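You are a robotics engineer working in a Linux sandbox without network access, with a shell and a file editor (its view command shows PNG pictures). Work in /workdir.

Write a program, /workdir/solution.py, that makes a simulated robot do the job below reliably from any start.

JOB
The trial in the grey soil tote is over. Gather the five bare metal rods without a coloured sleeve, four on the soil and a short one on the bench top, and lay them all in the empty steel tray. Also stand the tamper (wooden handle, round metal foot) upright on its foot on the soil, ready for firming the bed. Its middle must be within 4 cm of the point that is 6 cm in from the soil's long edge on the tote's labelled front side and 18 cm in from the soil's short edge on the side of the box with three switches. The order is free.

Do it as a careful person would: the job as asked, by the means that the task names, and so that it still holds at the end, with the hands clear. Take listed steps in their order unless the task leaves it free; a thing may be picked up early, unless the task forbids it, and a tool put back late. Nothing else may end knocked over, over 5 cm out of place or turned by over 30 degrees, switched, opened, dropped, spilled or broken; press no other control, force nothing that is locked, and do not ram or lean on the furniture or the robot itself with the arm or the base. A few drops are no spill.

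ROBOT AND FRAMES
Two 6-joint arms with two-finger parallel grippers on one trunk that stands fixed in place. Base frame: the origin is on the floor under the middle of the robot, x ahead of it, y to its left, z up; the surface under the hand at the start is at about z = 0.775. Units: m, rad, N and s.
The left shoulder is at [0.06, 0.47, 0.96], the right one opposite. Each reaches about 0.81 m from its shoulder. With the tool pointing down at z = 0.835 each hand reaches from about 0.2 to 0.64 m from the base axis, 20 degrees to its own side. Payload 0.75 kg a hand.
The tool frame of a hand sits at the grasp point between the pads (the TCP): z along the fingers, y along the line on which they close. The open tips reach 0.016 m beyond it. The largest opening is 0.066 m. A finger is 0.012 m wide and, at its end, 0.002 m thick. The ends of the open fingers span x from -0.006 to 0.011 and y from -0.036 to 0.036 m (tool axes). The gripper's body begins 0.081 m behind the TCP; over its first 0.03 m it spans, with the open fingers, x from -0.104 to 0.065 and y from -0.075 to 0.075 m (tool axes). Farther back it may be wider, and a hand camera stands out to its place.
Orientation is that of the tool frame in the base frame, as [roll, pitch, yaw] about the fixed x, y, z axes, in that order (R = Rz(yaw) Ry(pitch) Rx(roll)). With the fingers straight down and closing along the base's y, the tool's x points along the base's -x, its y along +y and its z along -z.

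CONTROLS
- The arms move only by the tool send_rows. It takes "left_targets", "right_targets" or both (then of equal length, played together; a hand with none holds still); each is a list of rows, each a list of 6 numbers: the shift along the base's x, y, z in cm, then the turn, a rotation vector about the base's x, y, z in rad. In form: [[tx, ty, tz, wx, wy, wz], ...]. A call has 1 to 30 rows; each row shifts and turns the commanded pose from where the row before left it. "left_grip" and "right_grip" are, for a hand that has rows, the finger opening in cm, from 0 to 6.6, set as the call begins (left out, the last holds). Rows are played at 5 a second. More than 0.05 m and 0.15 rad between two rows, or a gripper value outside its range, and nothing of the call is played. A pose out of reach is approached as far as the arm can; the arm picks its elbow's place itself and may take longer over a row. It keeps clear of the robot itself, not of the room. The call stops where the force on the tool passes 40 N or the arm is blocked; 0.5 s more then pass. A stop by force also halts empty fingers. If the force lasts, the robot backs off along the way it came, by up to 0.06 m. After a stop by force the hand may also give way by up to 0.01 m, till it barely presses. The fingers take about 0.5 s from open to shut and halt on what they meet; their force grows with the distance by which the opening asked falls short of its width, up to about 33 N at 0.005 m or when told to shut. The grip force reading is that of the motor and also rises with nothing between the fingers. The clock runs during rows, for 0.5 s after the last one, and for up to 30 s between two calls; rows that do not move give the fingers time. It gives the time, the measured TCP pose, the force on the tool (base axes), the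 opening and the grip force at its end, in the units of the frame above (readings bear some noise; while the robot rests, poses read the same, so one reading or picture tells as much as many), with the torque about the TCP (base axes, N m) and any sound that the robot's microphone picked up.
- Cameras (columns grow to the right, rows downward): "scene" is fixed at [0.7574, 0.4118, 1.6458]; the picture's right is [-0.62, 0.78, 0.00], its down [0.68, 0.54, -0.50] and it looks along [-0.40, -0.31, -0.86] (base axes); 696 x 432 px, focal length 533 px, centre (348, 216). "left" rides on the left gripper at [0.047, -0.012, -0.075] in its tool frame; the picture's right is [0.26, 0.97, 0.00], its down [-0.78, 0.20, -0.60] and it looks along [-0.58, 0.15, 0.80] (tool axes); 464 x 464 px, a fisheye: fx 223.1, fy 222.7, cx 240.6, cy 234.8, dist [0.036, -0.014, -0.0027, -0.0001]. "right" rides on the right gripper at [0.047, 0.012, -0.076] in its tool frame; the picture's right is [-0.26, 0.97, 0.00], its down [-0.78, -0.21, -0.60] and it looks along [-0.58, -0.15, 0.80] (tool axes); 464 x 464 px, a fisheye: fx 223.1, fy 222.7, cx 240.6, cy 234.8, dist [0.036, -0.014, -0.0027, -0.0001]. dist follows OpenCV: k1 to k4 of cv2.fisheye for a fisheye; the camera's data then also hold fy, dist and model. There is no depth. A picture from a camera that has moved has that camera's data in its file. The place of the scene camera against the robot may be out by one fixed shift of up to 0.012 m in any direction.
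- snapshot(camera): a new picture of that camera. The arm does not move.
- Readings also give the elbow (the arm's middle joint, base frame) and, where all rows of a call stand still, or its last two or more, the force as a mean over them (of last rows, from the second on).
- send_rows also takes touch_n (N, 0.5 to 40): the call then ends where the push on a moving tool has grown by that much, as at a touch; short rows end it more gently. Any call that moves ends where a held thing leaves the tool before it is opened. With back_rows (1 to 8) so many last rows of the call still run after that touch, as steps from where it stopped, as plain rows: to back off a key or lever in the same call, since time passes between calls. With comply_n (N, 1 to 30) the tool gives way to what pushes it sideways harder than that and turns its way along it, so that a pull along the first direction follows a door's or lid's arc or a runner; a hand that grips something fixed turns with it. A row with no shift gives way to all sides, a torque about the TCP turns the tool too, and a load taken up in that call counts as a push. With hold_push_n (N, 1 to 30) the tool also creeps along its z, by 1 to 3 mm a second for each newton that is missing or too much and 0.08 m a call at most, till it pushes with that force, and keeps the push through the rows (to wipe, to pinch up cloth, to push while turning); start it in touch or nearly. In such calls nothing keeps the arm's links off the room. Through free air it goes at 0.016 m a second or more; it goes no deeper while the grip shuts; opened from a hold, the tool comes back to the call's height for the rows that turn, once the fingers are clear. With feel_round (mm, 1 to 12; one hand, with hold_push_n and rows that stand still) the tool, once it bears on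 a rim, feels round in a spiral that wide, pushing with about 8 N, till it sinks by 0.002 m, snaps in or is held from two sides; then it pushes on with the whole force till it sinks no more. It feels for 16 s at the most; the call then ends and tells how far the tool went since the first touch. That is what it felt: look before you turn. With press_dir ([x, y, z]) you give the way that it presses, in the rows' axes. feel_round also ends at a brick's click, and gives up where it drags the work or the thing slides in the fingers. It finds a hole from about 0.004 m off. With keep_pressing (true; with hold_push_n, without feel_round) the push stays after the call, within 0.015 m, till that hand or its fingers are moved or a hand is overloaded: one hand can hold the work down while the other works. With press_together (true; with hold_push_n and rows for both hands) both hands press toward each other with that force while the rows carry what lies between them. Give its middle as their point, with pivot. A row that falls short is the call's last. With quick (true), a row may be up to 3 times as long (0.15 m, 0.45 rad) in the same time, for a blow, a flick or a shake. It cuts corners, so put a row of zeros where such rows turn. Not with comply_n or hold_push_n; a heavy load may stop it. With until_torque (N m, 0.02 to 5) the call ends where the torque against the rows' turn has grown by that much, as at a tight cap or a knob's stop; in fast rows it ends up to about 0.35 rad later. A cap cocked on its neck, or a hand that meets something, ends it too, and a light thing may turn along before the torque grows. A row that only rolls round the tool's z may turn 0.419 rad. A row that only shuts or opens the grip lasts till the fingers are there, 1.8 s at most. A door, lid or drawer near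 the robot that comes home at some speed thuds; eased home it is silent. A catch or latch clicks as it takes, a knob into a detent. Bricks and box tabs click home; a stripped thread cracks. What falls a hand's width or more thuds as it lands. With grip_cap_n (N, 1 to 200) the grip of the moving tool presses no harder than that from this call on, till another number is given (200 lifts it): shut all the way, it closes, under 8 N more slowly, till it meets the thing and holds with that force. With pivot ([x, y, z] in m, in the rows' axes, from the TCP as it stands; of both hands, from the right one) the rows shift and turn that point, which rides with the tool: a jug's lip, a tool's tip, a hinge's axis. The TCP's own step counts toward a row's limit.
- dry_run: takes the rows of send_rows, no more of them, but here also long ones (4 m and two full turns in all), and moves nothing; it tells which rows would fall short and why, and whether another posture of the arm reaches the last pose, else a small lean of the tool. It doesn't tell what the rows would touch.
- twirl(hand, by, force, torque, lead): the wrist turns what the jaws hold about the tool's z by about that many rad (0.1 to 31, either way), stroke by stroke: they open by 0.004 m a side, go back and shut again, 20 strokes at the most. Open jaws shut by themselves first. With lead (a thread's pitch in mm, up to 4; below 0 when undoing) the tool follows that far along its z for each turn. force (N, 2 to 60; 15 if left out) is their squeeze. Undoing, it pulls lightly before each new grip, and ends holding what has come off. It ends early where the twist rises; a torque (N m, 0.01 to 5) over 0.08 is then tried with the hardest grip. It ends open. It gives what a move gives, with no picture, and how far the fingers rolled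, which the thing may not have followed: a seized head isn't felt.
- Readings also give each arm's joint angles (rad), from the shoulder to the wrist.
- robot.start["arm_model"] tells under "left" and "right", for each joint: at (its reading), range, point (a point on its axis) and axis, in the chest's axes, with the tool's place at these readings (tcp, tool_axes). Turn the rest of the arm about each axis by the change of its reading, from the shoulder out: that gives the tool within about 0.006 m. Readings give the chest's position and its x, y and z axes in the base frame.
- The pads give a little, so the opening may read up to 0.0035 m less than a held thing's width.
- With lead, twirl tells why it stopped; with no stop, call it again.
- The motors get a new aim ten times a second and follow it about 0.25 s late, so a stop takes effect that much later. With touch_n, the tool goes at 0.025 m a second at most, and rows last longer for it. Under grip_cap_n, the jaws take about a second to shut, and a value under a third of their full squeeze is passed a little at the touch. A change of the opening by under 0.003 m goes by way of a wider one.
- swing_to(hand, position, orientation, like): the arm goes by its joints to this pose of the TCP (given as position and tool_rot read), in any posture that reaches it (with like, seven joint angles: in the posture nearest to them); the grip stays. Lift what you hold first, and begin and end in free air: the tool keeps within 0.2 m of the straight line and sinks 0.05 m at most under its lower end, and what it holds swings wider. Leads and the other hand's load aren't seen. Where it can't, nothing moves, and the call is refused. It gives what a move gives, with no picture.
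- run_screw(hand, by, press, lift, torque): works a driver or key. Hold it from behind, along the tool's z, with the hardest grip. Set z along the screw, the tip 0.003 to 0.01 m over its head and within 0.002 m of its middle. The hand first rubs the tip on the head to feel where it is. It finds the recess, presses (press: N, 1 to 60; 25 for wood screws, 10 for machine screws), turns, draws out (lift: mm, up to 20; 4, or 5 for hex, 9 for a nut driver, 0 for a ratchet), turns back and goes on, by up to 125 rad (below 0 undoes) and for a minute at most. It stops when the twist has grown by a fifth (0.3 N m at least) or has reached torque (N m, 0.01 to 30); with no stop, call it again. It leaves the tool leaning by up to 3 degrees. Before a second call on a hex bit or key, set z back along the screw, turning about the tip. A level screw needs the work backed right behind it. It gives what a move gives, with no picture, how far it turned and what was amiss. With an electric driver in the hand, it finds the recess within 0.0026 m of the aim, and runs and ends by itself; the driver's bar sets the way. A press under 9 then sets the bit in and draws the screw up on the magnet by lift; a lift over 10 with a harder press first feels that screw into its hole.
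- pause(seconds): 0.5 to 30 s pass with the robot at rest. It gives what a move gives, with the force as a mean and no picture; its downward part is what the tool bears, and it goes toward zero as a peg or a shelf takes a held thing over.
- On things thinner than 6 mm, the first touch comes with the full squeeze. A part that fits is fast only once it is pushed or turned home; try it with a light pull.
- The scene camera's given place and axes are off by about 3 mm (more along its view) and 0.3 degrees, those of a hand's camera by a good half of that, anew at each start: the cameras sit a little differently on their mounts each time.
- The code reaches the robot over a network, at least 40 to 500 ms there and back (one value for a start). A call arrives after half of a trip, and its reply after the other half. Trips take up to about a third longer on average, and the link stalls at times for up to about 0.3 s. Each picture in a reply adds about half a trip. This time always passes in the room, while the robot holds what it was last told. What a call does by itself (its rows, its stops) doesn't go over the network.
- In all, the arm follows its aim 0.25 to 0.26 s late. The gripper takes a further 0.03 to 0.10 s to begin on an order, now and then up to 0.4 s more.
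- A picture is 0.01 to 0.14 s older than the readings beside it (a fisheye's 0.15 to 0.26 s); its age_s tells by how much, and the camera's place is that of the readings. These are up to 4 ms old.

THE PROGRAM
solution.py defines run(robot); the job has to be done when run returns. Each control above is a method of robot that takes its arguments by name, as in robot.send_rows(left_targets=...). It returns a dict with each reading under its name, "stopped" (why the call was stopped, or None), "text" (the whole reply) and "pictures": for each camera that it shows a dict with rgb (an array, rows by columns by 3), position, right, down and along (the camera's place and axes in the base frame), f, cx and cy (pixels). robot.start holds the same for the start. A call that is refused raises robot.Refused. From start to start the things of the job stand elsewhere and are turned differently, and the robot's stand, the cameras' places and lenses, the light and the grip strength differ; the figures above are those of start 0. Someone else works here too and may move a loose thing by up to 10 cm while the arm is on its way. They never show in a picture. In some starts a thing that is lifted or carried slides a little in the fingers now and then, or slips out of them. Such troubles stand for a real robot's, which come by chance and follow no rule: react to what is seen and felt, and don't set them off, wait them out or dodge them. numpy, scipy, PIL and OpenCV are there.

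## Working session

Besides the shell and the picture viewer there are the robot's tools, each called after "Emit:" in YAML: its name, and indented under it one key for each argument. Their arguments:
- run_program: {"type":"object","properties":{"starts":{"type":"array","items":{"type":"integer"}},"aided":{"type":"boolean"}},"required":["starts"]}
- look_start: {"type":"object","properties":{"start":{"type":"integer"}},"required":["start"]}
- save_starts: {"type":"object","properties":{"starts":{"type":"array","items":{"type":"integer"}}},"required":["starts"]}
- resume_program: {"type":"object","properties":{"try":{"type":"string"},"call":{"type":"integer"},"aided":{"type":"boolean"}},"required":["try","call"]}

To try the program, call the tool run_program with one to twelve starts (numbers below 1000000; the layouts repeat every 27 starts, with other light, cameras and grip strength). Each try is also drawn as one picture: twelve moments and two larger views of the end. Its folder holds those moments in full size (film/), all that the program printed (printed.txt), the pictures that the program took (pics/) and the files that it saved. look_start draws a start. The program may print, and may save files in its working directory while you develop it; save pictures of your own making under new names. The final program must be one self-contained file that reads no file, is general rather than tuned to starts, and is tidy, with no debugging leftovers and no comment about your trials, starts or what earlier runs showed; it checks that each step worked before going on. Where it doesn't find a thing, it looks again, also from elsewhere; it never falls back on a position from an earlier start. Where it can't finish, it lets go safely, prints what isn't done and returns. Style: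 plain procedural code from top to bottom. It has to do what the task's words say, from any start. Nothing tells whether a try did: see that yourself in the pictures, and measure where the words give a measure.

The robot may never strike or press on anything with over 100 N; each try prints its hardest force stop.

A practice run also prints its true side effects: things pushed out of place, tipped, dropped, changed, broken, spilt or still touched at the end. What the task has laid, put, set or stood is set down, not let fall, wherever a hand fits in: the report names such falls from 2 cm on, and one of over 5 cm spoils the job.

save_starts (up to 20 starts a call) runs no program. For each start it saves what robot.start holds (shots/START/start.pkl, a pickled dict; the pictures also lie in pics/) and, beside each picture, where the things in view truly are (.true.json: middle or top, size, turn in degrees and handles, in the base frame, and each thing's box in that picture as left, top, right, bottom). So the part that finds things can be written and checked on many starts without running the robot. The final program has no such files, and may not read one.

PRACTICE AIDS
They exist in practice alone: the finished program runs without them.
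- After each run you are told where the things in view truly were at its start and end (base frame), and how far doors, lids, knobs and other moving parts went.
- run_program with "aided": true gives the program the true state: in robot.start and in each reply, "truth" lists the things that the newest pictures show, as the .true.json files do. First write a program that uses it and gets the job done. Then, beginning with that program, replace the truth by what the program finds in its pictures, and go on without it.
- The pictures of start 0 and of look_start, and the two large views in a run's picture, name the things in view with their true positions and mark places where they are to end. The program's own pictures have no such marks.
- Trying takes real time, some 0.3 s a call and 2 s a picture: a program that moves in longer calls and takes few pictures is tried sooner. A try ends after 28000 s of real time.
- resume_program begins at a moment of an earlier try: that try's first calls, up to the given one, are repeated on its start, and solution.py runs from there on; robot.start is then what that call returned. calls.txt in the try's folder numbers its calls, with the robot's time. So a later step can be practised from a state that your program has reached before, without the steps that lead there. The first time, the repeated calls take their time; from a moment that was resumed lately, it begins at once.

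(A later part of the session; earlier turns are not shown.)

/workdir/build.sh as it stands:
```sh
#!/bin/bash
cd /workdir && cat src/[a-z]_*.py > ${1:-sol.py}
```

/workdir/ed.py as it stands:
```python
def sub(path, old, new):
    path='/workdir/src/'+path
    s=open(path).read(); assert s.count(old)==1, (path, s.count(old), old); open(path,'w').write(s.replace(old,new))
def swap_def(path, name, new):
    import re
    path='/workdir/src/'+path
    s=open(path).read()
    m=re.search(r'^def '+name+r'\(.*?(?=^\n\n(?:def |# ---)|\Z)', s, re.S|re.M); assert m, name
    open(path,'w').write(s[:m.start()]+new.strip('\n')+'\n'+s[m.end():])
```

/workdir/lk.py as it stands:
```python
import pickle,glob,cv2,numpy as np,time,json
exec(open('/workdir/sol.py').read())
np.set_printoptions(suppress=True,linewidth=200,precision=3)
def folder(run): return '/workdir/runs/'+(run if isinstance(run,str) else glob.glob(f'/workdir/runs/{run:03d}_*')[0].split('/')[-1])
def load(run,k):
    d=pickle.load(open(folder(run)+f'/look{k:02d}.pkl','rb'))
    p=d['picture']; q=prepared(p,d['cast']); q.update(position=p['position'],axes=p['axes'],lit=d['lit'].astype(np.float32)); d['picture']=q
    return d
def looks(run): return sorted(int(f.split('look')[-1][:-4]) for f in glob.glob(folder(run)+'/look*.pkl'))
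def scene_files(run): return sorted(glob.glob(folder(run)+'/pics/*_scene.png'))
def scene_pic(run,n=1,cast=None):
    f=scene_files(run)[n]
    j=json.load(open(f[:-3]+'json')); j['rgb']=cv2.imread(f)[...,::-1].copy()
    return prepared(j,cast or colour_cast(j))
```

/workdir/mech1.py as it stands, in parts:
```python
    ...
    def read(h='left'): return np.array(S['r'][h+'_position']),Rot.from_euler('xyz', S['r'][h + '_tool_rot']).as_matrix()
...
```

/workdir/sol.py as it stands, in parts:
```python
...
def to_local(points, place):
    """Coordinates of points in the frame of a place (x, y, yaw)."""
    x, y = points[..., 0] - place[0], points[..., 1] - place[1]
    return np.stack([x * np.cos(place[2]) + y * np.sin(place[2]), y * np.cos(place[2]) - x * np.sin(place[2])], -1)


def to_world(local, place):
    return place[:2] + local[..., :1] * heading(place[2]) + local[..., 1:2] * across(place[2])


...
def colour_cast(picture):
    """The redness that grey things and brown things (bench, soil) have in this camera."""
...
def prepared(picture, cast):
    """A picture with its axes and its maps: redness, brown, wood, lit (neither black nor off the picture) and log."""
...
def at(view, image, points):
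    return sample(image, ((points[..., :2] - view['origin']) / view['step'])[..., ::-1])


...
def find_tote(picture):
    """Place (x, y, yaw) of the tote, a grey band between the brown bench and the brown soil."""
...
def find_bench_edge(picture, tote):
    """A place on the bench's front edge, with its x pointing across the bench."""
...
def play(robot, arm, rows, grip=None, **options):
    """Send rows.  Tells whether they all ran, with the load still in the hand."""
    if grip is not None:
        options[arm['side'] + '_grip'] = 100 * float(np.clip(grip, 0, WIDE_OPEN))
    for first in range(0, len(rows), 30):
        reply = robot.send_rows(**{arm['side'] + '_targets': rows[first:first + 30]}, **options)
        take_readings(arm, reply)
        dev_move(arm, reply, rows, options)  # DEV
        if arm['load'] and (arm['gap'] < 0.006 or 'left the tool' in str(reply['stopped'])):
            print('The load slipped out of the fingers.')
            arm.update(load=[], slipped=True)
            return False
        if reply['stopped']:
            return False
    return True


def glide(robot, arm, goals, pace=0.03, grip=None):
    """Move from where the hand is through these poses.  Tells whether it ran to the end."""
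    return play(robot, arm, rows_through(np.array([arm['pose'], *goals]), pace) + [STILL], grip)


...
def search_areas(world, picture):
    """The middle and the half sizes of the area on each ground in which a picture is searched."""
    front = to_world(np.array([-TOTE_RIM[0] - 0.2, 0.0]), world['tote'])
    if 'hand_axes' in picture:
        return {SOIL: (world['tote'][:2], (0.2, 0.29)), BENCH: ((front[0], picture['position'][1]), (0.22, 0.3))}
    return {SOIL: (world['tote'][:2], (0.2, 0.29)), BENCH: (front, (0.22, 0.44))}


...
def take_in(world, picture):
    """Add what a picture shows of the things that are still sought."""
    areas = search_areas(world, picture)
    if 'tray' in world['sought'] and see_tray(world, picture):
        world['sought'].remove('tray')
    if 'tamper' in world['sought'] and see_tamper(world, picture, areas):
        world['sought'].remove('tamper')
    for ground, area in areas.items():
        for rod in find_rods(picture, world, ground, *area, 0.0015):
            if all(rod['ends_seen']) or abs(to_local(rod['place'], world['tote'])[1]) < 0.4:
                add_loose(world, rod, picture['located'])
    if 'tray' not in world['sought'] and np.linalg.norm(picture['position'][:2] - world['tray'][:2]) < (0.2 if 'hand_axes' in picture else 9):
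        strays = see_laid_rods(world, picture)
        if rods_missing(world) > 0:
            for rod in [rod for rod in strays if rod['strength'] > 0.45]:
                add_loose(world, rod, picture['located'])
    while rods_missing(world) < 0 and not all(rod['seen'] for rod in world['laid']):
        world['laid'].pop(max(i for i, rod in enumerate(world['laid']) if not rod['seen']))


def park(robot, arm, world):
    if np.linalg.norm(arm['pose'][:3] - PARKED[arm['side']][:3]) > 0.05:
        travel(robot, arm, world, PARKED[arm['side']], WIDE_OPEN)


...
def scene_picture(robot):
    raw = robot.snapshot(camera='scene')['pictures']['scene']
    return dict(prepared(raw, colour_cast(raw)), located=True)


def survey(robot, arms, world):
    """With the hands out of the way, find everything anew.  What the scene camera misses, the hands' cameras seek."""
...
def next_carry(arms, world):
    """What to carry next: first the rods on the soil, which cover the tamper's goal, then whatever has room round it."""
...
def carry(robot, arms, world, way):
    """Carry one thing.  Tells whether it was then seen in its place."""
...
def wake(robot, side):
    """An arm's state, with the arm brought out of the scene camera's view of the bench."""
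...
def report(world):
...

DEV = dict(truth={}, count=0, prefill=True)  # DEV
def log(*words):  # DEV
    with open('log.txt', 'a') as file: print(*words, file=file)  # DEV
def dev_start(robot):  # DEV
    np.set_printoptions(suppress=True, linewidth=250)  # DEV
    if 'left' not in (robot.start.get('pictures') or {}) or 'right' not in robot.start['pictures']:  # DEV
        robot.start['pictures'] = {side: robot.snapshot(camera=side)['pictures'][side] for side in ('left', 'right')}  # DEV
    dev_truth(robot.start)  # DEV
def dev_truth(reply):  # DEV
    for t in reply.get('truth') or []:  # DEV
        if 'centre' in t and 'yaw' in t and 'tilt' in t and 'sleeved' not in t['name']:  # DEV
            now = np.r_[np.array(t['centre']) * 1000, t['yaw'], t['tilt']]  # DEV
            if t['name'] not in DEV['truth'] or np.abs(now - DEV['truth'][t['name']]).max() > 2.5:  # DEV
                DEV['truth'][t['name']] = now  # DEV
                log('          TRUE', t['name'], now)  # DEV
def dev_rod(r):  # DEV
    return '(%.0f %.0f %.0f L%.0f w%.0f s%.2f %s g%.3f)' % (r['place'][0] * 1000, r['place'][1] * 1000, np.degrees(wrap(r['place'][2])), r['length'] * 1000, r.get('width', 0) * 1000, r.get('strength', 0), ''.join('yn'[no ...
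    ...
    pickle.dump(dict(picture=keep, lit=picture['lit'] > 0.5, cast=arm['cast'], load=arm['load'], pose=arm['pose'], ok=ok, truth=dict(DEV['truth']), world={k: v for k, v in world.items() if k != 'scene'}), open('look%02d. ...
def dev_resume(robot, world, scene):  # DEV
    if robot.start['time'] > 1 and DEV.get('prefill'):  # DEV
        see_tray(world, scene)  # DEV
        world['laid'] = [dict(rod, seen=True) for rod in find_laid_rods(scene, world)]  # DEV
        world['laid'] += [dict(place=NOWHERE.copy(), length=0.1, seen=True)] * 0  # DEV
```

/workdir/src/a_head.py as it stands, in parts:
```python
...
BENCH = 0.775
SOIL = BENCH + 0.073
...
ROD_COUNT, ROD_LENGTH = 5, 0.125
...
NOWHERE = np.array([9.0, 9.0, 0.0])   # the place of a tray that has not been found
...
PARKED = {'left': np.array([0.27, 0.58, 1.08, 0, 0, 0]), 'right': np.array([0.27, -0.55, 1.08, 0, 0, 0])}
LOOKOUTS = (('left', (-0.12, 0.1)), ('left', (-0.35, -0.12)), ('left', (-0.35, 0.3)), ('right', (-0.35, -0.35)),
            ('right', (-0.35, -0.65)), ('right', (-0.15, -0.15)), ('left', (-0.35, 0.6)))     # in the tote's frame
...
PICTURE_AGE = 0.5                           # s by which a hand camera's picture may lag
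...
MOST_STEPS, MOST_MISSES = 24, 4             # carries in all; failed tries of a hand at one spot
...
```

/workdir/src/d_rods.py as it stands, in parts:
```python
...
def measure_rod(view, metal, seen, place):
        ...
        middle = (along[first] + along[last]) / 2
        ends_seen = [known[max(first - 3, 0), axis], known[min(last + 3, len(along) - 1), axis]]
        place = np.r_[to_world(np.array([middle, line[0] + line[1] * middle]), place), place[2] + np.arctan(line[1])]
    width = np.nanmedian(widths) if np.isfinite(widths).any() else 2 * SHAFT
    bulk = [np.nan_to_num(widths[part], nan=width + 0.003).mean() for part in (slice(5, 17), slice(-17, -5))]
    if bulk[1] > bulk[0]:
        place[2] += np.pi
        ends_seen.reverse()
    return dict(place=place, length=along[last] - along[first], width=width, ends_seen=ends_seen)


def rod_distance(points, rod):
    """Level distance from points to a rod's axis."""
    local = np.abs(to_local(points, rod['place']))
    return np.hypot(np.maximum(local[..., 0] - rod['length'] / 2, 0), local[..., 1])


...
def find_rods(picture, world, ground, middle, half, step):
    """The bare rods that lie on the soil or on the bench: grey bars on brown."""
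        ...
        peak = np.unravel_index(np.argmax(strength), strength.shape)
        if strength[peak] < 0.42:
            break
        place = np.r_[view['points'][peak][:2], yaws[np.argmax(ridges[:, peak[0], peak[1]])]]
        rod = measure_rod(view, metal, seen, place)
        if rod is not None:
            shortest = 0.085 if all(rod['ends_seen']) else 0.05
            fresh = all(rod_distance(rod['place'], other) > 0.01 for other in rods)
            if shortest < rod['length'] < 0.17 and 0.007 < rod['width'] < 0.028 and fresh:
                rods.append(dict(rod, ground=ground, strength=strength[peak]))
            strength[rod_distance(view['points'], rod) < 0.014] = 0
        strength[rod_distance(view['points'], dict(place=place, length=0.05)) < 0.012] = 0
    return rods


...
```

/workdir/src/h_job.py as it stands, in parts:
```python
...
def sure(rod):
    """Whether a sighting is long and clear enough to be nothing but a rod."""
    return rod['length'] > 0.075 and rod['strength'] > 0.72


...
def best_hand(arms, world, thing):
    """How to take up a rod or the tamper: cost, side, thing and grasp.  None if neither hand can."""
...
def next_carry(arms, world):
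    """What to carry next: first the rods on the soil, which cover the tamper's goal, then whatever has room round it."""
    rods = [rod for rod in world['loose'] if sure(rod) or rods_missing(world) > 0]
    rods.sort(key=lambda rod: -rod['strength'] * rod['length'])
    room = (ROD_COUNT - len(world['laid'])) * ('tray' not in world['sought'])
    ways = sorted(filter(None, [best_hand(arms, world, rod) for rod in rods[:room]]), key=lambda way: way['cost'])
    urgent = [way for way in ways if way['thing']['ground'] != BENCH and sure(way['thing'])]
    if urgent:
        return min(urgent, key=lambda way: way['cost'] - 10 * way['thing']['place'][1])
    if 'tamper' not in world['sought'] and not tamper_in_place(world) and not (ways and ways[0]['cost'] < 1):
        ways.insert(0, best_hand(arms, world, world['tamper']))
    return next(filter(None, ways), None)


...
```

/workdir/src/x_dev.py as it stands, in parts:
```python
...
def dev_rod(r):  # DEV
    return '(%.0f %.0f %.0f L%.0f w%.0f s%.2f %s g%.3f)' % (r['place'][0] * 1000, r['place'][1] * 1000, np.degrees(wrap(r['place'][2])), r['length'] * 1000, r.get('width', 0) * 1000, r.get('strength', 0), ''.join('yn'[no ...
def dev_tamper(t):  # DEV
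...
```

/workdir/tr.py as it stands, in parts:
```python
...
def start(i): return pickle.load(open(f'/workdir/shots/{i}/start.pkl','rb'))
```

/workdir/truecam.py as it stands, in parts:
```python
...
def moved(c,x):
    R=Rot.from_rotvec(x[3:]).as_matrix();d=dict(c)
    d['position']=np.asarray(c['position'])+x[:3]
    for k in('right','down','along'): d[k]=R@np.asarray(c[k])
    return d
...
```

```bash
cd /workdir && cat > t_prof3.py <<'E'
from lk import *
D=pickle.load(open('v/prof019.pkl','rb'))+pickle.load(open('v/prof020.pkl','rb'))
def feats(d):
    L=d['prof'][0].mean(-1)   # 40 x 61
    m=np.median(L,0)
    inner=m[18:43]
    rng=inner.max()-inner.min()
    side=np.r_[m[:12],m[-12:]]
    dark=np.median(side)-m[17:44].min()
    d1=[np.median(m[:14])-m[16:30].min(), np.median(m[-14:])-m[31:45].min()]
    return rng,dark,min(d1),max(d1),np.median(side)
for kind in 'SH':
    for true in (True,False):
        E=[d for d in D if d['kind']==kind and d['true']==true]
        F=np.array([feats(d) for d in E])
        print(kind,true,len(E))
        if true: print(np.percentile(F,[0,1,5,50,95,100],axis=0))
        else:
            for d,f in zip(E,F): print('   ',d['run'],np.round(f,2),dev_rod(d['rod']))
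E
python3 t_prof3.py
```

```text
S True 120
[[ 0.83   0.004 -0.2   -0.079  3.895]
 [ 0.843  0.067 -0.178 -0.027  3.975]
 [ 1.024  0.271 -0.143  0.146  4.094]
 [ 1.397  0.461  0.107  0.412  4.429]
 [ 1.694  0.704  0.361  0.776  4.737]
 [ 1.847  0.841  0.478  1.205  4.94 ]]
S False 3
    019_start19 [ 0.65  0.2  -0.07 -0.03  4.93] (848 7 -88 L92 w11 s0.66 yy g0.848)
    020_start26 [ 0.51  0.04 -0.11 -0.09  4.93] (860 -16 -89 L138 w13 s0.70 yy g0.848)
    020_start32 [ 0.41  0.04 -0.09 -0.03  5.06] (849 -24 -86 L152 w15 s0.76 yy g0.848)
H True 206
[[ 0.698  0.179 -0.173  0.201  4.254]
 [ 0.847  0.194 -0.028  0.209  4.303]
 [ 0.892  0.221  0.016  0.256  4.404]
 [ 1.119  0.391  0.222  0.453  4.754]
 [ 1.545  0.579  0.394  0.764  5.   ]
 [ 1.729  0.697  0.457  1.007  5.138]]
H False 28
    019_start10 [ 0.12 -0.17 -0.22 -0.09  5.21] (840 17 -80 L122 w16 s0.63 yy g0.848)
    019_start10 [ 0.2  -0.01 -0.1   0.01  5.26] (778 59 -49 L88 w15 s0.60 yy g0.848)
    019_start10 [0.41 0.08 0.05 0.08 5.21] (760 164 59 L112 w8 s0.47 yy g0.848)
    019_start10 [0.47 0.18 0.04 0.2  5.26] (761 164 60 L124 w8 s0.66 yy g0.848)
    019_start10 [ 0.24 -0.01 -0.11 -0.07  5.25] (843 13 -88 L168 w9 s0.60 yy g0.848)
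    019_start10 [ 0.17 -0.05 -0.03 -0.02  5.3 ] (777 54 -49 L92 w18 s0.58 yy g0.848)
    019_start10 [ 0.43 -0.11 -0.1  -0.04  4.94] (720 82 177 L74 w10 s0.79 yn g0.848)
    019_start13 [ 0.17 -0.06 -0.09 -0.06  5.31] (837 22 -86 L104 w11 s0.65 yy g0.848)
    019_start19 [ 0.2  -0.01 -0.09 -0.07  5.19] (832 64 -87 L96 w10 s0.44 yy g0.848)
    019_start20 [ 0.3  -0.11 -0.13 -0.08  5.1 ] (772 119 178 L72 w9 s0.57 yn g0.848)
    019_start20 [ 0.15 -0.08 -0.09 -0.09  5.28] (877 73 -83 L86 w8 s0.49 yy g0.848)
    019_start6 [0.12 0.1  0.   0.11 4.76] (716 -96 -16 L70 w17 s0.86 nn g0.848)
    020_start20 [ 0.33 -0.05 -0.13 -0.05  5.15] (758 132 1 L70 w7 s0.63 yn g0.848)
    020_start20 [ 0.25 -0.14 -0.19 -0.09  5.14] (769 120 -1 L74 w9 s0.52 ny g0.848)
    020_start20 [ 0.13 -0.09 -0.09 -0.08  5.27] (873 76 -83 L94 w8 s0.55 yy g0.848)
    020_start22 [ 0.22 -0.04 -0.1  -0.08  5.13] (838 39 -87 L112 w10 s0.52 yy g0.848)
    020_start23 [ 0.31  0.   -0.08 -0.07  5.11] (848 46 -86 L108 w11 s0.50 yy g0.848)
    020_start24 [ 0.27  0.04 -0.02 -0.01  5.14] (890 83 -87 L124 w9 s0.58 yy g0.848)
    020_start24 [ 0.31 -0.18 -0.19 -0.17  4.87] (782 119 177 L72 w9 s0.49 yn g0.848)
    020_start24 [ 0.51 -0.08 -0.11 -0.07  4.83] (768 127 178 L72 w10 s0.71 yn g0.848)
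    020_start26 [ 0.41 -0.03 -0.08 -0.    4.96] (728 70 178 L80 w11 s0.71 ny g0.848)
    020_start27 [0.5  0.19 0.07 0.17 5.26] (760 161 60 L120 w8 s0.45 yy g0.848)
    020_start27 [0.46 0.22 0.03 0.22 5.35] (760 160 60 L126 w9 s0.67 yy g0.848)
    020_start27 [ 0.09  0.   -0.03  0.02  5.49] (800 45 -29 L132 w19 s0.58 yy g0.848)
    020_start27 [ 0.2   0.07 -0.02  0.08  5.37] (769 76 -93 L98 w11 s0.47 yy g0.848)
    020_start27 [0.54 0.22 0.16 0.2  5.26] (777 185 -117 L88 w7 s0.68 yy g0.848)
    020_start27 [ 0.22 -0.02 -0.08 -0.04  5.29] (846 21 -88 L104 w11 s0.57 yy g0.848)
    020_start28 [ 0.27  0.05 -0.05 -0.04  5.26] (840 68 -87 L160 w10 s0.50 yy g0.848)
```

```bash
cd /workdir && ls shots | tr '\n' ' ' && python3 - <<'E'
from ed import *
sub('d_rods.py',"""    return dict(place=place, length=along[last] - along[first], width=width, ends_seen=ends_seen)
""","""    light = at(view, view['log'], to_world(local[centre - len(rows) // 3:centre + len(rows) // 3], place)).mean(-1)
    return dict(place=place, length=along[last] - along[first], width=width, ends_seen=ends_seen,
                shine=np.ptp(np.median(light[:, axis - 24:axis + 25], axis=0)))
""")
sub('x_dev.py',"""r.get('strength', 0), ''.join""","""r.get('strength', 0), r.get('shine', 0), ''.join""")
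sub('x_dev.py',"""s%.2f %s g%.3f""","""s%.2f h%.2f %s g%.3f""")
E
./build.sh && cat > t_shine.py <<'E'
from lk import *
import sys
out=[]
for run in sorted(glob.glob('runs/%s_start*'%sys.argv[1])):
    run=run.split('/')[-1]
    d=load(run,1); pics=[(scene_pic(run,2),d['world'],d['truth'],'S')]
    for k in looks(run):
        d=load(run,k)
        if not d['load'] and d['pose'][2]<1: pics.append((d['picture'],d['world'],d['truth'],'H'))
    for p,w,tr,kind in pics:
        T=[t[:2]/1000 for n,t in tr.items() if 'metal rod' in n]
        for g,a in search_areas(w,p).items():
            for r in find_rods(p,w,g,*a,0.0015):
                true=min(rod_distance(t,r) for t in T)<0.04
                out.append(dict(run=run,kind=kind,true=true,rod=r))
pickle.dump(out,open('v/shine%s.pkl'%sys.argv[1],'wb'))
E
(time python3 t_shine.py 019) & (python3 t_shine.py 020); wait
python3 - <<'E'
exec(open('/workdir/lk.py').read())
D=pickle.load(open('v/shine019.pkl','rb'))+pickle.load(open('v/shine020.pkl','rb'))
for kind in 'SH':
  for g in (SOIL,BENCH):
    for true in (True,False):
        E=[d for d in D if d['kind']==kind and d['true']==true and d['rod']['ground']==g]
        if not E: continue
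        F=np.array([d['rod']['shine'] for d in E])
        print(kind,g,true,len(E),np.percentile(F,[0,1,5,50,95,100]))
        for d in E:
            if true and d['rod']['shine']<0.72 or not true and d['rod']['shine']>0.5: print('    ',d['run'],dev_rod(d['rod']))
E
```

```text
0 1 10 11 12 13 14 15 16 17 18 19 2 20 21 22 23 24 25 26 27 28 29 3 30 31 32 33 34 35 36 37 38 39 4 5 6 7 8 9 S 0.848 True 96 [0.997 1.021 1.128 1.456 1.723 1.815]
S 0.848 False 5 [0.148 0.15  0.162 0.446 0.638 0.671]
     019_start19 (848 7 -88 L92 w11 s0.66 h0.67 yy g0.848)
     020_start26 (860 -16 -89 L138 w13 s0.70 h0.51 yy g0.848)
S 0.775 True 24 [0.831 0.831 0.845 1.255 1.458 1.527]
H 0.848 True 227 [0.275 0.69  0.895 1.142 1.58  1.839]
     019_start13 (576 118 40 L64 w21 s0.59 h0.27 ny g0.848)
     020_start20 (688 159 179 L96 w13 s1.00 h0.66 yn g0.848)
     020_start26 (585 119 41 L66 w23 s0.63 h0.37 ny g0.848)
H 0.848 False 37 [0.054 0.067 0.097 0.24  0.606 0.784]
     019_start10 (720 82 177 L74 w10 s0.79 h0.52 yn g0.848)
     019_start8 (717 68 179 L64 w9 s0.66 h0.57 ny g0.848)
     020_start22 (720 81 177 L56 w9 s0.66 h0.78 ny g0.848)
     020_start24 (768 127 178 L72 w10 s0.71 h0.59 yn g0.848)
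     020_start26 (728 70 178 L80 w11 s0.71 h0.52 ny g0.848)
     020_start27 (723 81 177 L62 w9 s0.67 h0.66 ny g0.848)
     020_start27 (777 185 -117 L88 w7 s0.68 h0.54 yy g0.848)
H 0.775 True 64 [0.205 0.469 0.707 1.052 1.611 1.761]
     019_start10 (402 -62 1 L92 w13 s0.92 h0.71 ny g0.775)
     019_start20 (447 -20 -0 L68 w8 s0.56 h0.64 ny g0.775)
     019_start6 (461 -21 -1 L56 w11 s0.73 h0.71 ny g0.775)
     019_start6 (462 -20 -1 L56 w11 s0.72 h0.71 ny g0.775)
     020_start20 (449 -20 1 L66 w8 s0.54 h0.62 ny g0.775)
     020_start30 (483 15 35 L60 w17 s0.85 h0.21 nn g0.775)
H 0.775 False 31 [0.038 0.041 0.047 0.422 3.96  5.518]
     019_start10 (293 -307 95 L134 w23 s0.43 h0.58 nn g0.775)
     019_start10 (523 -355 0 L84 w8 s0.97 h0.54 yn g0.775)
     019_start10 (488 -376 -88 L56 w9 s0.69 h0.52 yn g0.775)
     019_start16 (509 -345 -0 L100 w8 s0.96 h5.52 yn g0.775)
     019_start19 (504 -308 -180 L100 w9 s0.96 h5.49 ny g0.775)
     019_start20 (435 122 81 L122 w17 s0.66 h0.74 yn g0.775)
     019_start21 (480 -303 -0 L52 w7 s0.71 h0.67 yn g0.775)
     019_start4 (507 -347 180 L104 w7 s0.86 h0.53 ny g0.775)
     019_start8 (508 -357 -180 L102 w7 s0.94 h2.43 ny g0.775)
     020_start30 (507 55 28 L76 w17 s0.71 h0.60 yn g0.775)
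real	0m51.630s
user	0m51.304s
sys	0m0.167s
```

```bash
cd /workdir && python3 - <<'E'
from ed import *
sub('d_rods.py',"""    light = at(view, view['log'], to_world(local[centre - len(rows) // 3:centre + len(rows) // 3], place)).mean(-1)
    return dict(place=place, length=along[last] - along[first], width=width, ends_seen=ends_seen,
                shine=np.ptp(np.median(light[:, axis - 24:axis + 25], axis=0)))
""","""    return dict(place=place, length=along[last] - along[first], width=width, ends_seen=ends_seen)


def shine(view, rod):
    \"\"\"How much the light changes across a bar: 1 on round metal, little on a pale streak of the ground.\"\"\"
    along, sideways = np.linspace(-0.35, 0.35, 30) * rod['length'], np.linspace(-0.012, 0.012, 25)
    points = to_world(np.stack(np.meshgrid(along, sideways, indexing='ij'), -1), rod['place'])
    return min(np.ptp(np.median(at(view, view['log'], points).mean(-1), axis=0)) / 0.9, 1)
""")
sub('d_rods.py',"""            if shortest < rod['length'] < 0.17 and 0.007 < rod['width'] < 0.028 and fresh:
                rods.append(dict(rod, ground=ground, strength=strength[peak]))
""","""            rod.update(ground=ground, strength=strength[peak] * shine(view, rod))
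            if shortest < rod['length'] < 0.17 and 0.007 < rod['width'] < 0.028 and rod['strength'] > 0.4 and fresh:
                rods.append(rod)
""")
sub('x_dev.py',"""r.get('strength', 0), r.get('shine', 0), ''.join""","""r.get('strength', 0), ''.join""")
sub('x_dev.py',"""s%.2f h%.2f %s g%.3f""","""s%.2f %s g%.3f""")
sub('h_job.py',"rod['strength'] > 0.72","rod['strength'] > 0.68")
sub('h_job.py',"""    rods.sort(key=lambda rod: -rod['strength'] * rod['length'])
    room = (ROD_COUNT - len(world['laid'])) * ('tray' not in world['sought'])
    ways = sorted(filter(None, [best_hand(arms, world, rod) for rod in rods[:room]]), key=lambda way: way['cost'])
""","""    rods.sort(key=lambda rod: (not sure(rod), -rod['strength']))
    room = (ROD_COUNT - len(world['laid'])) * ('tray' not in world['sought'])
    ways = [way for way in [best_hand(arms, world, rod) for rod in rods if room] if way][:room]
    ways.sort(key=lambda way: way['cost'])
""")
E
./build.sh; (python3 t_shine.py 019) & (python3 t_shine.py 020); wait
python3 - <<'E'
exec(open('/workdir/lk.py').read())
D=pickle.load(open('v/shine019.pkl','rb'))+pickle.load(open('v/shine020.pkl','rb'))
for kind in 'SH':
  for g in (SOIL,BENCH):
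    for true in (True,False):
        E=[d for d in D if d['kind']==kind and d['true']==true and d['rod']['ground']==g]
        if not E: continue
        F=np.array([d['rod']['strength'] for d in E])
        print(kind,g,true,len(E),np.percentile(F,[0,1,5,50,95,100]))
        for d in E:
            if true and d['rod']['strength']<0.72 or not true: print('    ',d['run'],dev_rod(d['rod']))
E
sed -n 225,330p runs/020_start28/log.txt | cut -c1-170
```

```text
S 0.848 True 96 [0.863 0.875 0.89  0.984 0.997 1.   ]
S 0.848 False 1 [0.506 0.506 0.506 0.506 0.506 0.506]
     019_start19 (848 7 -88 L92 w11 s0.51 yy g0.848)
S 0.775 True 24 [0.833 0.833 0.846 0.962 0.983 0.991]
H 0.848 True 225 [0.462 0.715 0.778 0.975 0.997 1.   ]
     019_start20 (708 157 -3 L52 w12 s0.70 ny g0.848)
     020_start29 (635 259 -3 L50 w19 s0.72 nn g0.848)
     020_start29 (634 194 -3 L50 w17 s0.71 nn g0.848)
     020_start32 (578 116 42 L60 w17 s0.46 ny g0.848)
H 0.848 False 4 [0.424 0.425 0.427 0.447 0.506 0.516]
     019_start10 (720 82 177 L74 w10 s0.42 yn g0.848)
     020_start22 (720 81 177 L56 w9 s0.52 ny g0.848)
     020_start24 (768 127 178 L72 w10 s0.45 yn g0.848)
     020_start27 (723 81 177 L62 w9 s0.45 ny g0.848)
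H 0.775 True 61 [0.494 0.53  0.579 0.933 0.99  0.992]
     019_start10 (402 -62 1 L92 w13 s0.62 ny g0.775)
     019_start6 (461 -21 -1 L56 w11 s0.57 ny g0.775)
     019_start6 (462 -20 -1 L56 w11 s0.58 ny g0.775)
     019_start8 (385 -78 -179 L112 w11 s0.49 yy g0.775)
     020_start24 (469 -16 179 L52 w9 s0.62 yn g0.775)
     020_start25 (411 -65 -1 L80 w10 s0.69 ny g0.775)
     020_start29 (473 -12 -178 L50 w10 s0.55 yn g0.775)
H 0.775 False 14 [0.402 0.404 0.41  0.512 0.957 0.961]
     019_start10 (511 -348 180 L106 w9 s0.48 ny g0.775)
     019_start10 (523 -355 0 L84 w8 s0.58 yn g0.775)
     019_start13 (505 -361 1 L104 w9 s0.40 yn g0.775)
     019_start16 (509 -345 -0 L100 w8 s0.96 yn g0.775)
     019_start18 (508 -351 -180 L104 w7 s0.52 ny g0.775)
     019_start19 (504 -308 -180 L100 w9 s0.96 ny g0.775)
     019_start20 (435 122 81 L122 w17 s0.54 yn g0.775)
     019_start20 (562 -298 180 L76 w7 s0.41 nn g0.775)
     019_start21 (480 -303 -0 L52 w7 s0.52 yn g0.775)
     019_start4 (507 -347 180 L104 w7 s0.51 ny g0.775)
     019_start8 (508 -357 -180 L102 w7 s0.94 ny g0.775)
     020_start24 (514 -342 -89 L66 w9 s0.42 nn g0.775)
     020_start26 (513 -358 -180 L104 w8 s0.47 ny g0.775)
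     020_start30 (507 55 28 L76 w17 s0.47 yn g0.775)
  248.0 l n1 [462 285 799] [-79   9   0] L0.428 F [ 2 -2  6] g14.8   
  249.5 l n3 [462 285 799] [-79   9   0] L0.428 F [2 0 2] g34.2   
          TRUE top metal rod [268. 235. 789. 176.  88.]
          TRUE short metal rod [ 467.  279.  789. -169.   90.]
  251.4 l n5 [445 287 854] [-79   7  -1] L0.429 F [ 2  0 -9] g34.7   
          TRUE short metal rod [ 464.  279.  789. -169.   90.]
  254.8 l n13 [ 419  264 1023] [-2  0 -8] L0.518 F [-4  2 -8] g34.7   
  256.2 l n2 [ 416  268 1020] [ 0  0 -6] L0.508 F [17 -9  4] g65.4   
      look15 off [-1.9  8.8  2.3] slack [-2.  -1.6 -0.3] (164, 168) 
   tray [0.373 0.267 0.182] 0.66
   in tray ['(320 258 102 L125 w0 s0.89 yy g0.778)', '(369 268 102 L125 w0 s0.88 yy g0.778)', '(413 283 102 L125 w0 s0.86 yy g0.778)', '(462 287 102 L125 w0 s0.81 yy g0.7
STEP left tamper [ 0.357 -0.094  0.873 -1.086  0.     0.6  ] 0.18
  262.6 l n12 [339 -62 975] [-61  -1  36] L0.526 F [-8 16 -1] g65.4   
      look16 off [-1.5  6.8  7.5] slack [-1.5 -1.9 -0.4] (78, 78) 
   tamper ([359. -95. 775.] [0. 0. 1.]) 0.775 0.83
  267.0 l n6 [ 359 -100  909] [-62   0  35] L0.554 F [-12  21   0] g65.4   
  268.9 l n5 [ 362 -101  875] [-62   0  35] L0.549 F [ 1 -3  5] g65.4   
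  270.2 l n2 [363 -98 869] [-62   1  34] L0.548 F [-2  4  3] g65.4   
   down [ 1.5  0.9 -4.  -1.1  8.8 -0.9]
  271.8 l n2 [363 -98 869] [-62   0  35] L0.547 F [ 5 -6  7] g28.1   
  273.5 l n4 [360 -92 875] [-62   0  31] L0.552 F [ -2   3 -10] g28.1   
          TRUE soil tamper [ 357.  -95.  849. -169.    2.]
  274.9 l n3 [364 -99 904] [-62   1  34] L0.555 F [  3  -4 -10] g28.1   
          TRUE soil tamper [ 363. -103.  879. -168.    1.]
   stand [ 0.61   0.267  0.942 -0.354  0.     0.605] 0.0 [ 0.057 -0.     0.074] 0.61
  276.5 l n3 [ 365 -101  932] [-62   1  34] L0.564 F [  1  -2 -11] g28.1   
          TRUE soil tamper [ 364. -104.  907. -168.    1.]
  279.0 l n13 [437   3 970] [-50   0  35] L0.526 F [-3  5  3] g0.0  STOP row 8 (left hand): the held thing left the tool; the comman 
          TRUE soil tamper [ 368.  -66.  842. -166.    0.]
SURVEY
  283.4 l n18 [ 278  548 1074] [-4 -2  2] L0.386 F [-1 -2 -7] g0.0   
  284.7 l n2 [ 269  579 1083] [0 1 0] L0.395 F [-7 -5 -8] g66.0   
   tray [0.372 0.268 0.185] 0.72
   tamper ([360. -55. 775.] [0. 0. 1.]) 0.775 0.68
   in tray ['(315 272 102 L125 w0 s0.85 yy g0.778)', '(366 281 102 L125 w0 s0.78 yy g0.778)', '(414 279 102 L125 w0 s0.76 yy g0.778)', '(461 287 102 L125 w0 s0.67 yy g0.7
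STEP left tamper [ 0.362 -0.059  0.873 -1.052  0.     0.5  ] 0.12
  291.8 l n20 [350 -30 966] [-59  -1  28] L0.529 F [-10  18  -4] g66.0   
      look17 off [-1.9  5.6  6.5] slack [-1.5 -1.8 -0.4] (112, 115) 
   tamper ([364. -60. 775.] [0. 0. 1.]) 0.775 0.82
  296.1 l n5 [365 -62 908] [-60   0  28] L0.544 F [-10  18   1] g66.0   
  298.0 l n5 [367 -66 876] [-60   0  29] L0.537 F [ 2 -3  6] g66.0   
  299.3 l n2 [366 -65 870] [-60   0  29] L0.536 F [ 1 -1  4] g66.0   
   down [ 0.4 -1.4 -3.  -2.9  2.1  8.2]
  301.2 l n2 [367 -64 869] [-60   0  29] L0.536 F [ 2 -2  6] g28.3   
          TRUE soil tamper [ 365.  -67.  843. -166.    0.]
  302.9 l n4 [363 -58 875] [-60   0  26] L0.542 F [ -1   2 -11] g28.3   
          TRUE soil tamper [ 361.  -59.  848. -166.    2.]
  304.4 l n3 [368 -67 910] [-60   0  29] L0.547 F [  0   1 -10] g28.3   
          TRUE soil tamper [ 366.  -69.  883. -166.    1.]
   stand [ 0.611  0.267  0.942 -0.354  0.     0.508] 0.0 [ 0.051 -0.     0.08 ] 0.51
  305.9 l n3 [368 -67 933] [-60   0  29] L0.554 F [  3  -4 -10] g28.3   
          TRUE soil tamper [ 366.  -70.  906. -166.    1.]
  309.1 l n11 [ 492   92 1045] [-41   0  28] L0.555 F [ 16 -14   0] g28.3   
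          TRUE soil tamper [ 488.   90. 1017. -147.    0.]
  312.2 l n11 [ 608  269 1039] [-20   0  32] L0.546 F [ 3 -1  4] g28.3   
          TRUE soil tamper [ 604.  266. 1010. -126.    4.]
  313.6 l n3 [ 611  268 1009] [-20   0  29] L0.546 F [-21   8  -8] g28.3   
          TRUE soil tamper [ 606.  266.  979. -126.    1.]
      look18 off [-0.1 10.9  4.4] slack [-1.2 -1.2 -0.8] (119, 137) 
  317.4 l n3 [612 268 976] [-20   0  29] L0.531 F [ 3 -1  4] g28.3   
          TRUE soil tamper [ 606.  260.  949. -126.    2.]
  321.7 l n17 [614 267 941] [-20   0  31] L0.518 F [ 9 -4 10] g28.3 HP  
          TRUE soil tamper [ 608.  259.  914. -126.    0.]
   down [ 2.6  0.3 -1.8  2.4  1.3 26.2]
  322.7 l n1 [614 267 941] [-20   0  31] L0.518 F [-3  2  3] g28.3   
  324.2 l n3 [612 268 939] [-20   0  30] L0.518 F [-5  3  1] g66.0   
  326.1 l n5 [613 267 984] [-20   0  27] L0.542 F [ 1  0 -7] g66.0   
      look19 off [ 0.8 11.2  3.7] slack [-1.5 -1.  -0.6] (113, 137) 
   tamper ([606. 267. 848.] [0. 0. 1.]) 0.848 0.88
SURVEY
  330.0 l n3 [ 616  266 1048] [-21   0  30] L0.562 F [ 1 -1 -8] g66.0   
  333.7 l n14 [ 294  560 1101] [-2 -1  5] L0.411 F [11  2  4] g66.0   
  335.2 l n3 [ 289  559 1079] [-1  0  2] L0.395 F [2 1 6] g66.0   
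  336.4 l n2 [ 273  579 1076] [0 0 0] L0.393 F [8 1 4] g66.0   
   tray [0.372 0.268 0.185] 0.72
   tamper ([608. 267. 848.] [0. 0. 1.]) 0.848 0.82
   in tray ['(316 271 102 L125 w0 s0.85 yy g0.778)', '(367 270 102 L125 w0 s0.77 yy g0.778)', '(412 285 99 L125 w0 s0.75 yy g0.778)', '(461 289 102 L125 w0 s0.68 yy g0.77
```

```bash
cd /workdir && cat > t_tote2.py <<'E'
from lk import *
for s in (0,1,2,3,4,5,6,7,8):
    st=pickle.load(open(f'shots/{s}/start.pkl','rb'))
    row=[]
    for cam in ('scene','left','right'):
        raw=st['pictures'][cam]; p=prepared(raw,colour_cast(raw))
        t,q=find_tote(p); row.append('%s %s %.2f'%(cam,np.round(t,3),q))
    print(s,' | '.join(row), np.round(st['left_position'],2), np.round(st['right_position'],2))
E
python3 t_tote2.py; grep -n "left the tool" -B8 runs/011_start14/log.txt runs/015_start16/log.txt runs/010_start4/log.txt | cut -c1-170 | head -40
```

```text
0 scene [0.742 0.094 0.005] 0.49 | left [ 0.742  0.077 -0.02 ] 0.27 | right [ 0.776  0.058 -0.135] 0.17 [0.28 0.22 1.16] [ 0.29 -0.03  1.08]
1 scene [ 0.743  0.151 -0.008] 0.62 | left [ 0.735  0.156 -0.07 ] 0.23 | right [ 0.826  0.14  -0.058] 0.11 [0.32 0.27 1.11] [ 0.29 -0.02  1.06]
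2 scene [0.779 0.159 0.002] 0.35 | left [ 0.808  0.144 -0.002] 0.17 | right [0.774 0.174 0.018] 0.15 [0.35 0.29 1.09] [ 0.29 -0.03  1.06]
3 scene [0.781 0.145 0.   ] 0.46 | left [0.806 0.131 0.015] 0.18 | right [ 0.849  0.117 -0.068] 0.13 [0.34 0.36 1.1 ] [ 0.29 -0.01  1.06]
4 scene [0.74  0.107 0.002] 0.40 | left [0.861 0.154 0.115] 0.16 | right [0.643 0.117 0.028] 0.15 [0.31 0.28 1.12] [ 0.29 -0.04  1.06]
5 scene [ 0.739  0.099 -0.002] 0.47 | left [0.706 0.096 0.018] 0.18 | right [ 0.784  0.056 -0.025] 0.12 [0.33 0.26 1.09] [ 0.29 -0.04  1.06]
6 scene [0.788 0.142 0.005] 0.54 | left [0.824 0.191 0.08 ] 0.22 | right [ 0.84   0.144 -0.062] 0.13 [0.35 0.34 1.12] [ 0.29 -0.02  1.06]
7 scene [0.747 0.145 0.   ] 0.32 | left [ 0.759  0.143 -0.012] 0.18 | right [0.842 0.152 0.008] 0.14 [0.34 0.34 1.12] [ 0.29 -0.03  1.06]
8 scene [0.739 0.086 0.002] 0.47 | left [ 0.855  0.423 -0.015] 0.12 | right [ 0.748  0.098 -0.04 ] 0.21 [0.25 0.78 1.05] [ 0.29 -0.04  1.06]grep: runs/011_start14/log.txt: No such file or directory
grep: runs/010_start4/log.txt: No such file or directory
```

```bash
cd /workdir && python3 - <<'E'
from ed import *
sub('d_rods.py'," and rod['strength'] > 0.4 and fresh:"," and fresh:")
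sub('h_job.py',"""            if all(rod['ends_seen']) or abs(to_local(rod['place'], world['tote'])[1]) < 0.4:
""","""            if rod['strength'] > 0.45 and (all(rod['ends_seen']) or abs(to_local(rod['place'], world['tote'])[1]) < 0.4):
""")
sub('f_arm.py',"""    for first in range(0, len(rows), 30):
        reply = robot.send_rows(**{arm['side'] + '_targets': rows[first:first + 30]}, **options)
""","""    if dev_drop(robot, arm, rows, options): return False  # DEV
    for first in range(0, len(rows), 30):
        try:
            reply = robot.send_rows(**{arm['side'] + '_targets': rows[first:first + 30]}, **options)
        except robot.Refused as refusal:
            print('A move was refused:', refusal)
            return False
""")
swap_def('h_job.py','run','''
def see_tote(robot, arm):
    """The tote's place, by the scene camera or else by this arm's camera from high over the bench.  Or None."""
    for camera in ('scene', 'scene', arm['side']):
        if camera == 'scene':
            picture = scene_picture(robot)
        else:
            glide(robot, arm, [OVERVIEW])
            robot.pause(seconds=PICTURE_AGE)
            picture = prepared(robot.snapshot(camera=camera)['pictures'][camera], arm['cast'])
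        tote, quality = find_tote(picture)
        log('   tote', np.round(tote, 3), round(quality, 2))  # DEV
        glide(robot, arm, [PARKED[arm['side']]])
        if quality > 0.24:
            return tote, picture
    return None


def run(robot):
    dev_start(robot)  # DEV
    arms = {side: wake(robot, side) for side in ('right', 'left')}
    world = see_room(robot, arms['left'])
    if world is None:
        print('Not done: the tote was not found, so neither the rods nor the tamper were moved.')
        return
    dev_resume(robot, world)  # DEV
    survey(robot, arms, world)
    surveyed = True
    for _ in range(MOST_STEPS):
        way = next_carry(arms, world)
        if way is None and surveyed:
            break
        surveyed = way is None or not carry(robot, arms, world, way)
        if surveyed:
            log('SURVEY')  # DEV
            survey(robot, arms, world)
    for arm in arms.values():
        park(robot, arm, world)
    report(world)
''')
swap_def('h_job.py','see_tote','''
def see_room(robot, arm):
    """A record of the room, begun with the tote and the bench's edge.  None if no camera shows the tote."""
    for camera in ('scene', arm['side'], 'scene'):
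        if camera == 'scene':
            picture = scene_picture(robot)
        else:
            glide(robot, arm, [OVERVIEW])
            robot.pause(seconds=PICTURE_AGE)
            picture = prepared(robot.snapshot(camera=camera)['pictures'][camera], arm['cast'])
            glide(robot, arm, [PARKED[camera]])
        tote, quality = find_tote(picture)
        log('   tote', np.round(tote, 3), round(quality, 2))  # DEV
        if quality > 0.24:
            return dict(tote=tote, edge=find_bench_edge(picture, tote), tray=NOWHERE, tamper=None, loose=[], laid=[],
                        misses=[])
    return None
''')
sub('a_head.py',"LOOKOUTS = ","OVERVIEW = np.array([0.45, 0.15, 1.15, 0, 0, 0.2])\nLOOKOUTS = ")
sub('x_dev.py',"""def dev_resume(robot, world, scene):  # DEV
    if robot.start['time'] > 1 and DEV.get('prefill'):  # DEV
""","""def dev_drop(robot, arm, rows, options):  # DEV
    if not arm['load'] or 'hold_push_n' in options: return False  # DEV
    kind = 'tamper' if len(arm['load']) > 12 else 'rod'  # DEV
    if DEV['drop'].get(kind) is None: return False  # DEV
    if DEV['drop'][kind] >= len(rows):  # DEV
        DEV['drop'][kind] -= len(rows); return False  # DEV
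    n = DEV['drop'].pop(kind)  # DEV
    if n: play(robot, arm, rows[:n])  # DEV
    log('DROP', kind)  # DEV
    arm.update(load=[], slipped=True)  # DEV
    play(robot, arm, rows[n:n + 2], 0.066)  # DEV
    return True  # DEV
def dev_resume(robot, world):  # DEV
    if robot.start['time'] > 1 and DEV.get('prefill'):  # DEV
        scene = scene_picture(robot)  # DEV
""")
sub('x_dev.py',"""    dev_truth(robot.start)  # DEV
""","""    dev_truth(robot.start)  # DEV
    rng = np.random.default_rng(int(robot.start['pictures']['left']['rgb'].sum()))  # DEV
    DEV['drop'] = {k: int(rng.integers(*v)) for k, v in DROPS.items()} if robot.start['time'] < 1 else {}  # DEV
    log('drops', DEV['drop'])  # DEV
""")
sub('x_dev.py',"DEV = dict(","DROPS = dict(tamper=(8, 38), rod=(6, 200))  # DEV\nDEV = dict(")
E
./build.sh && cp sol.py solution.py && python3 -c "import sol" && cat > summ.sh <<'E'
#!/bin/bash
for d in runs/$1_start*; do echo "== $d: $(grep -c STEP $d/log.txt) steps, $(grep -c SURVEY $d/log.txt) surveys, $(grep -c STOP $d/log.txt) stops, notloc $(grep -c 'NOT LOC' $d/log.txt), again0 $(grep -c 'again \[\]' $d/log.txt), $(grep '   tote' $d/log.txt) $(grep -hv Done: $d/printed.txt | tr '\n' ' ' | cut -c1-200)"; grep -n "STOP\|heard\|DROP" $d/log.txt | cut -c1-150; done
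E
```

```text
(no output)
```

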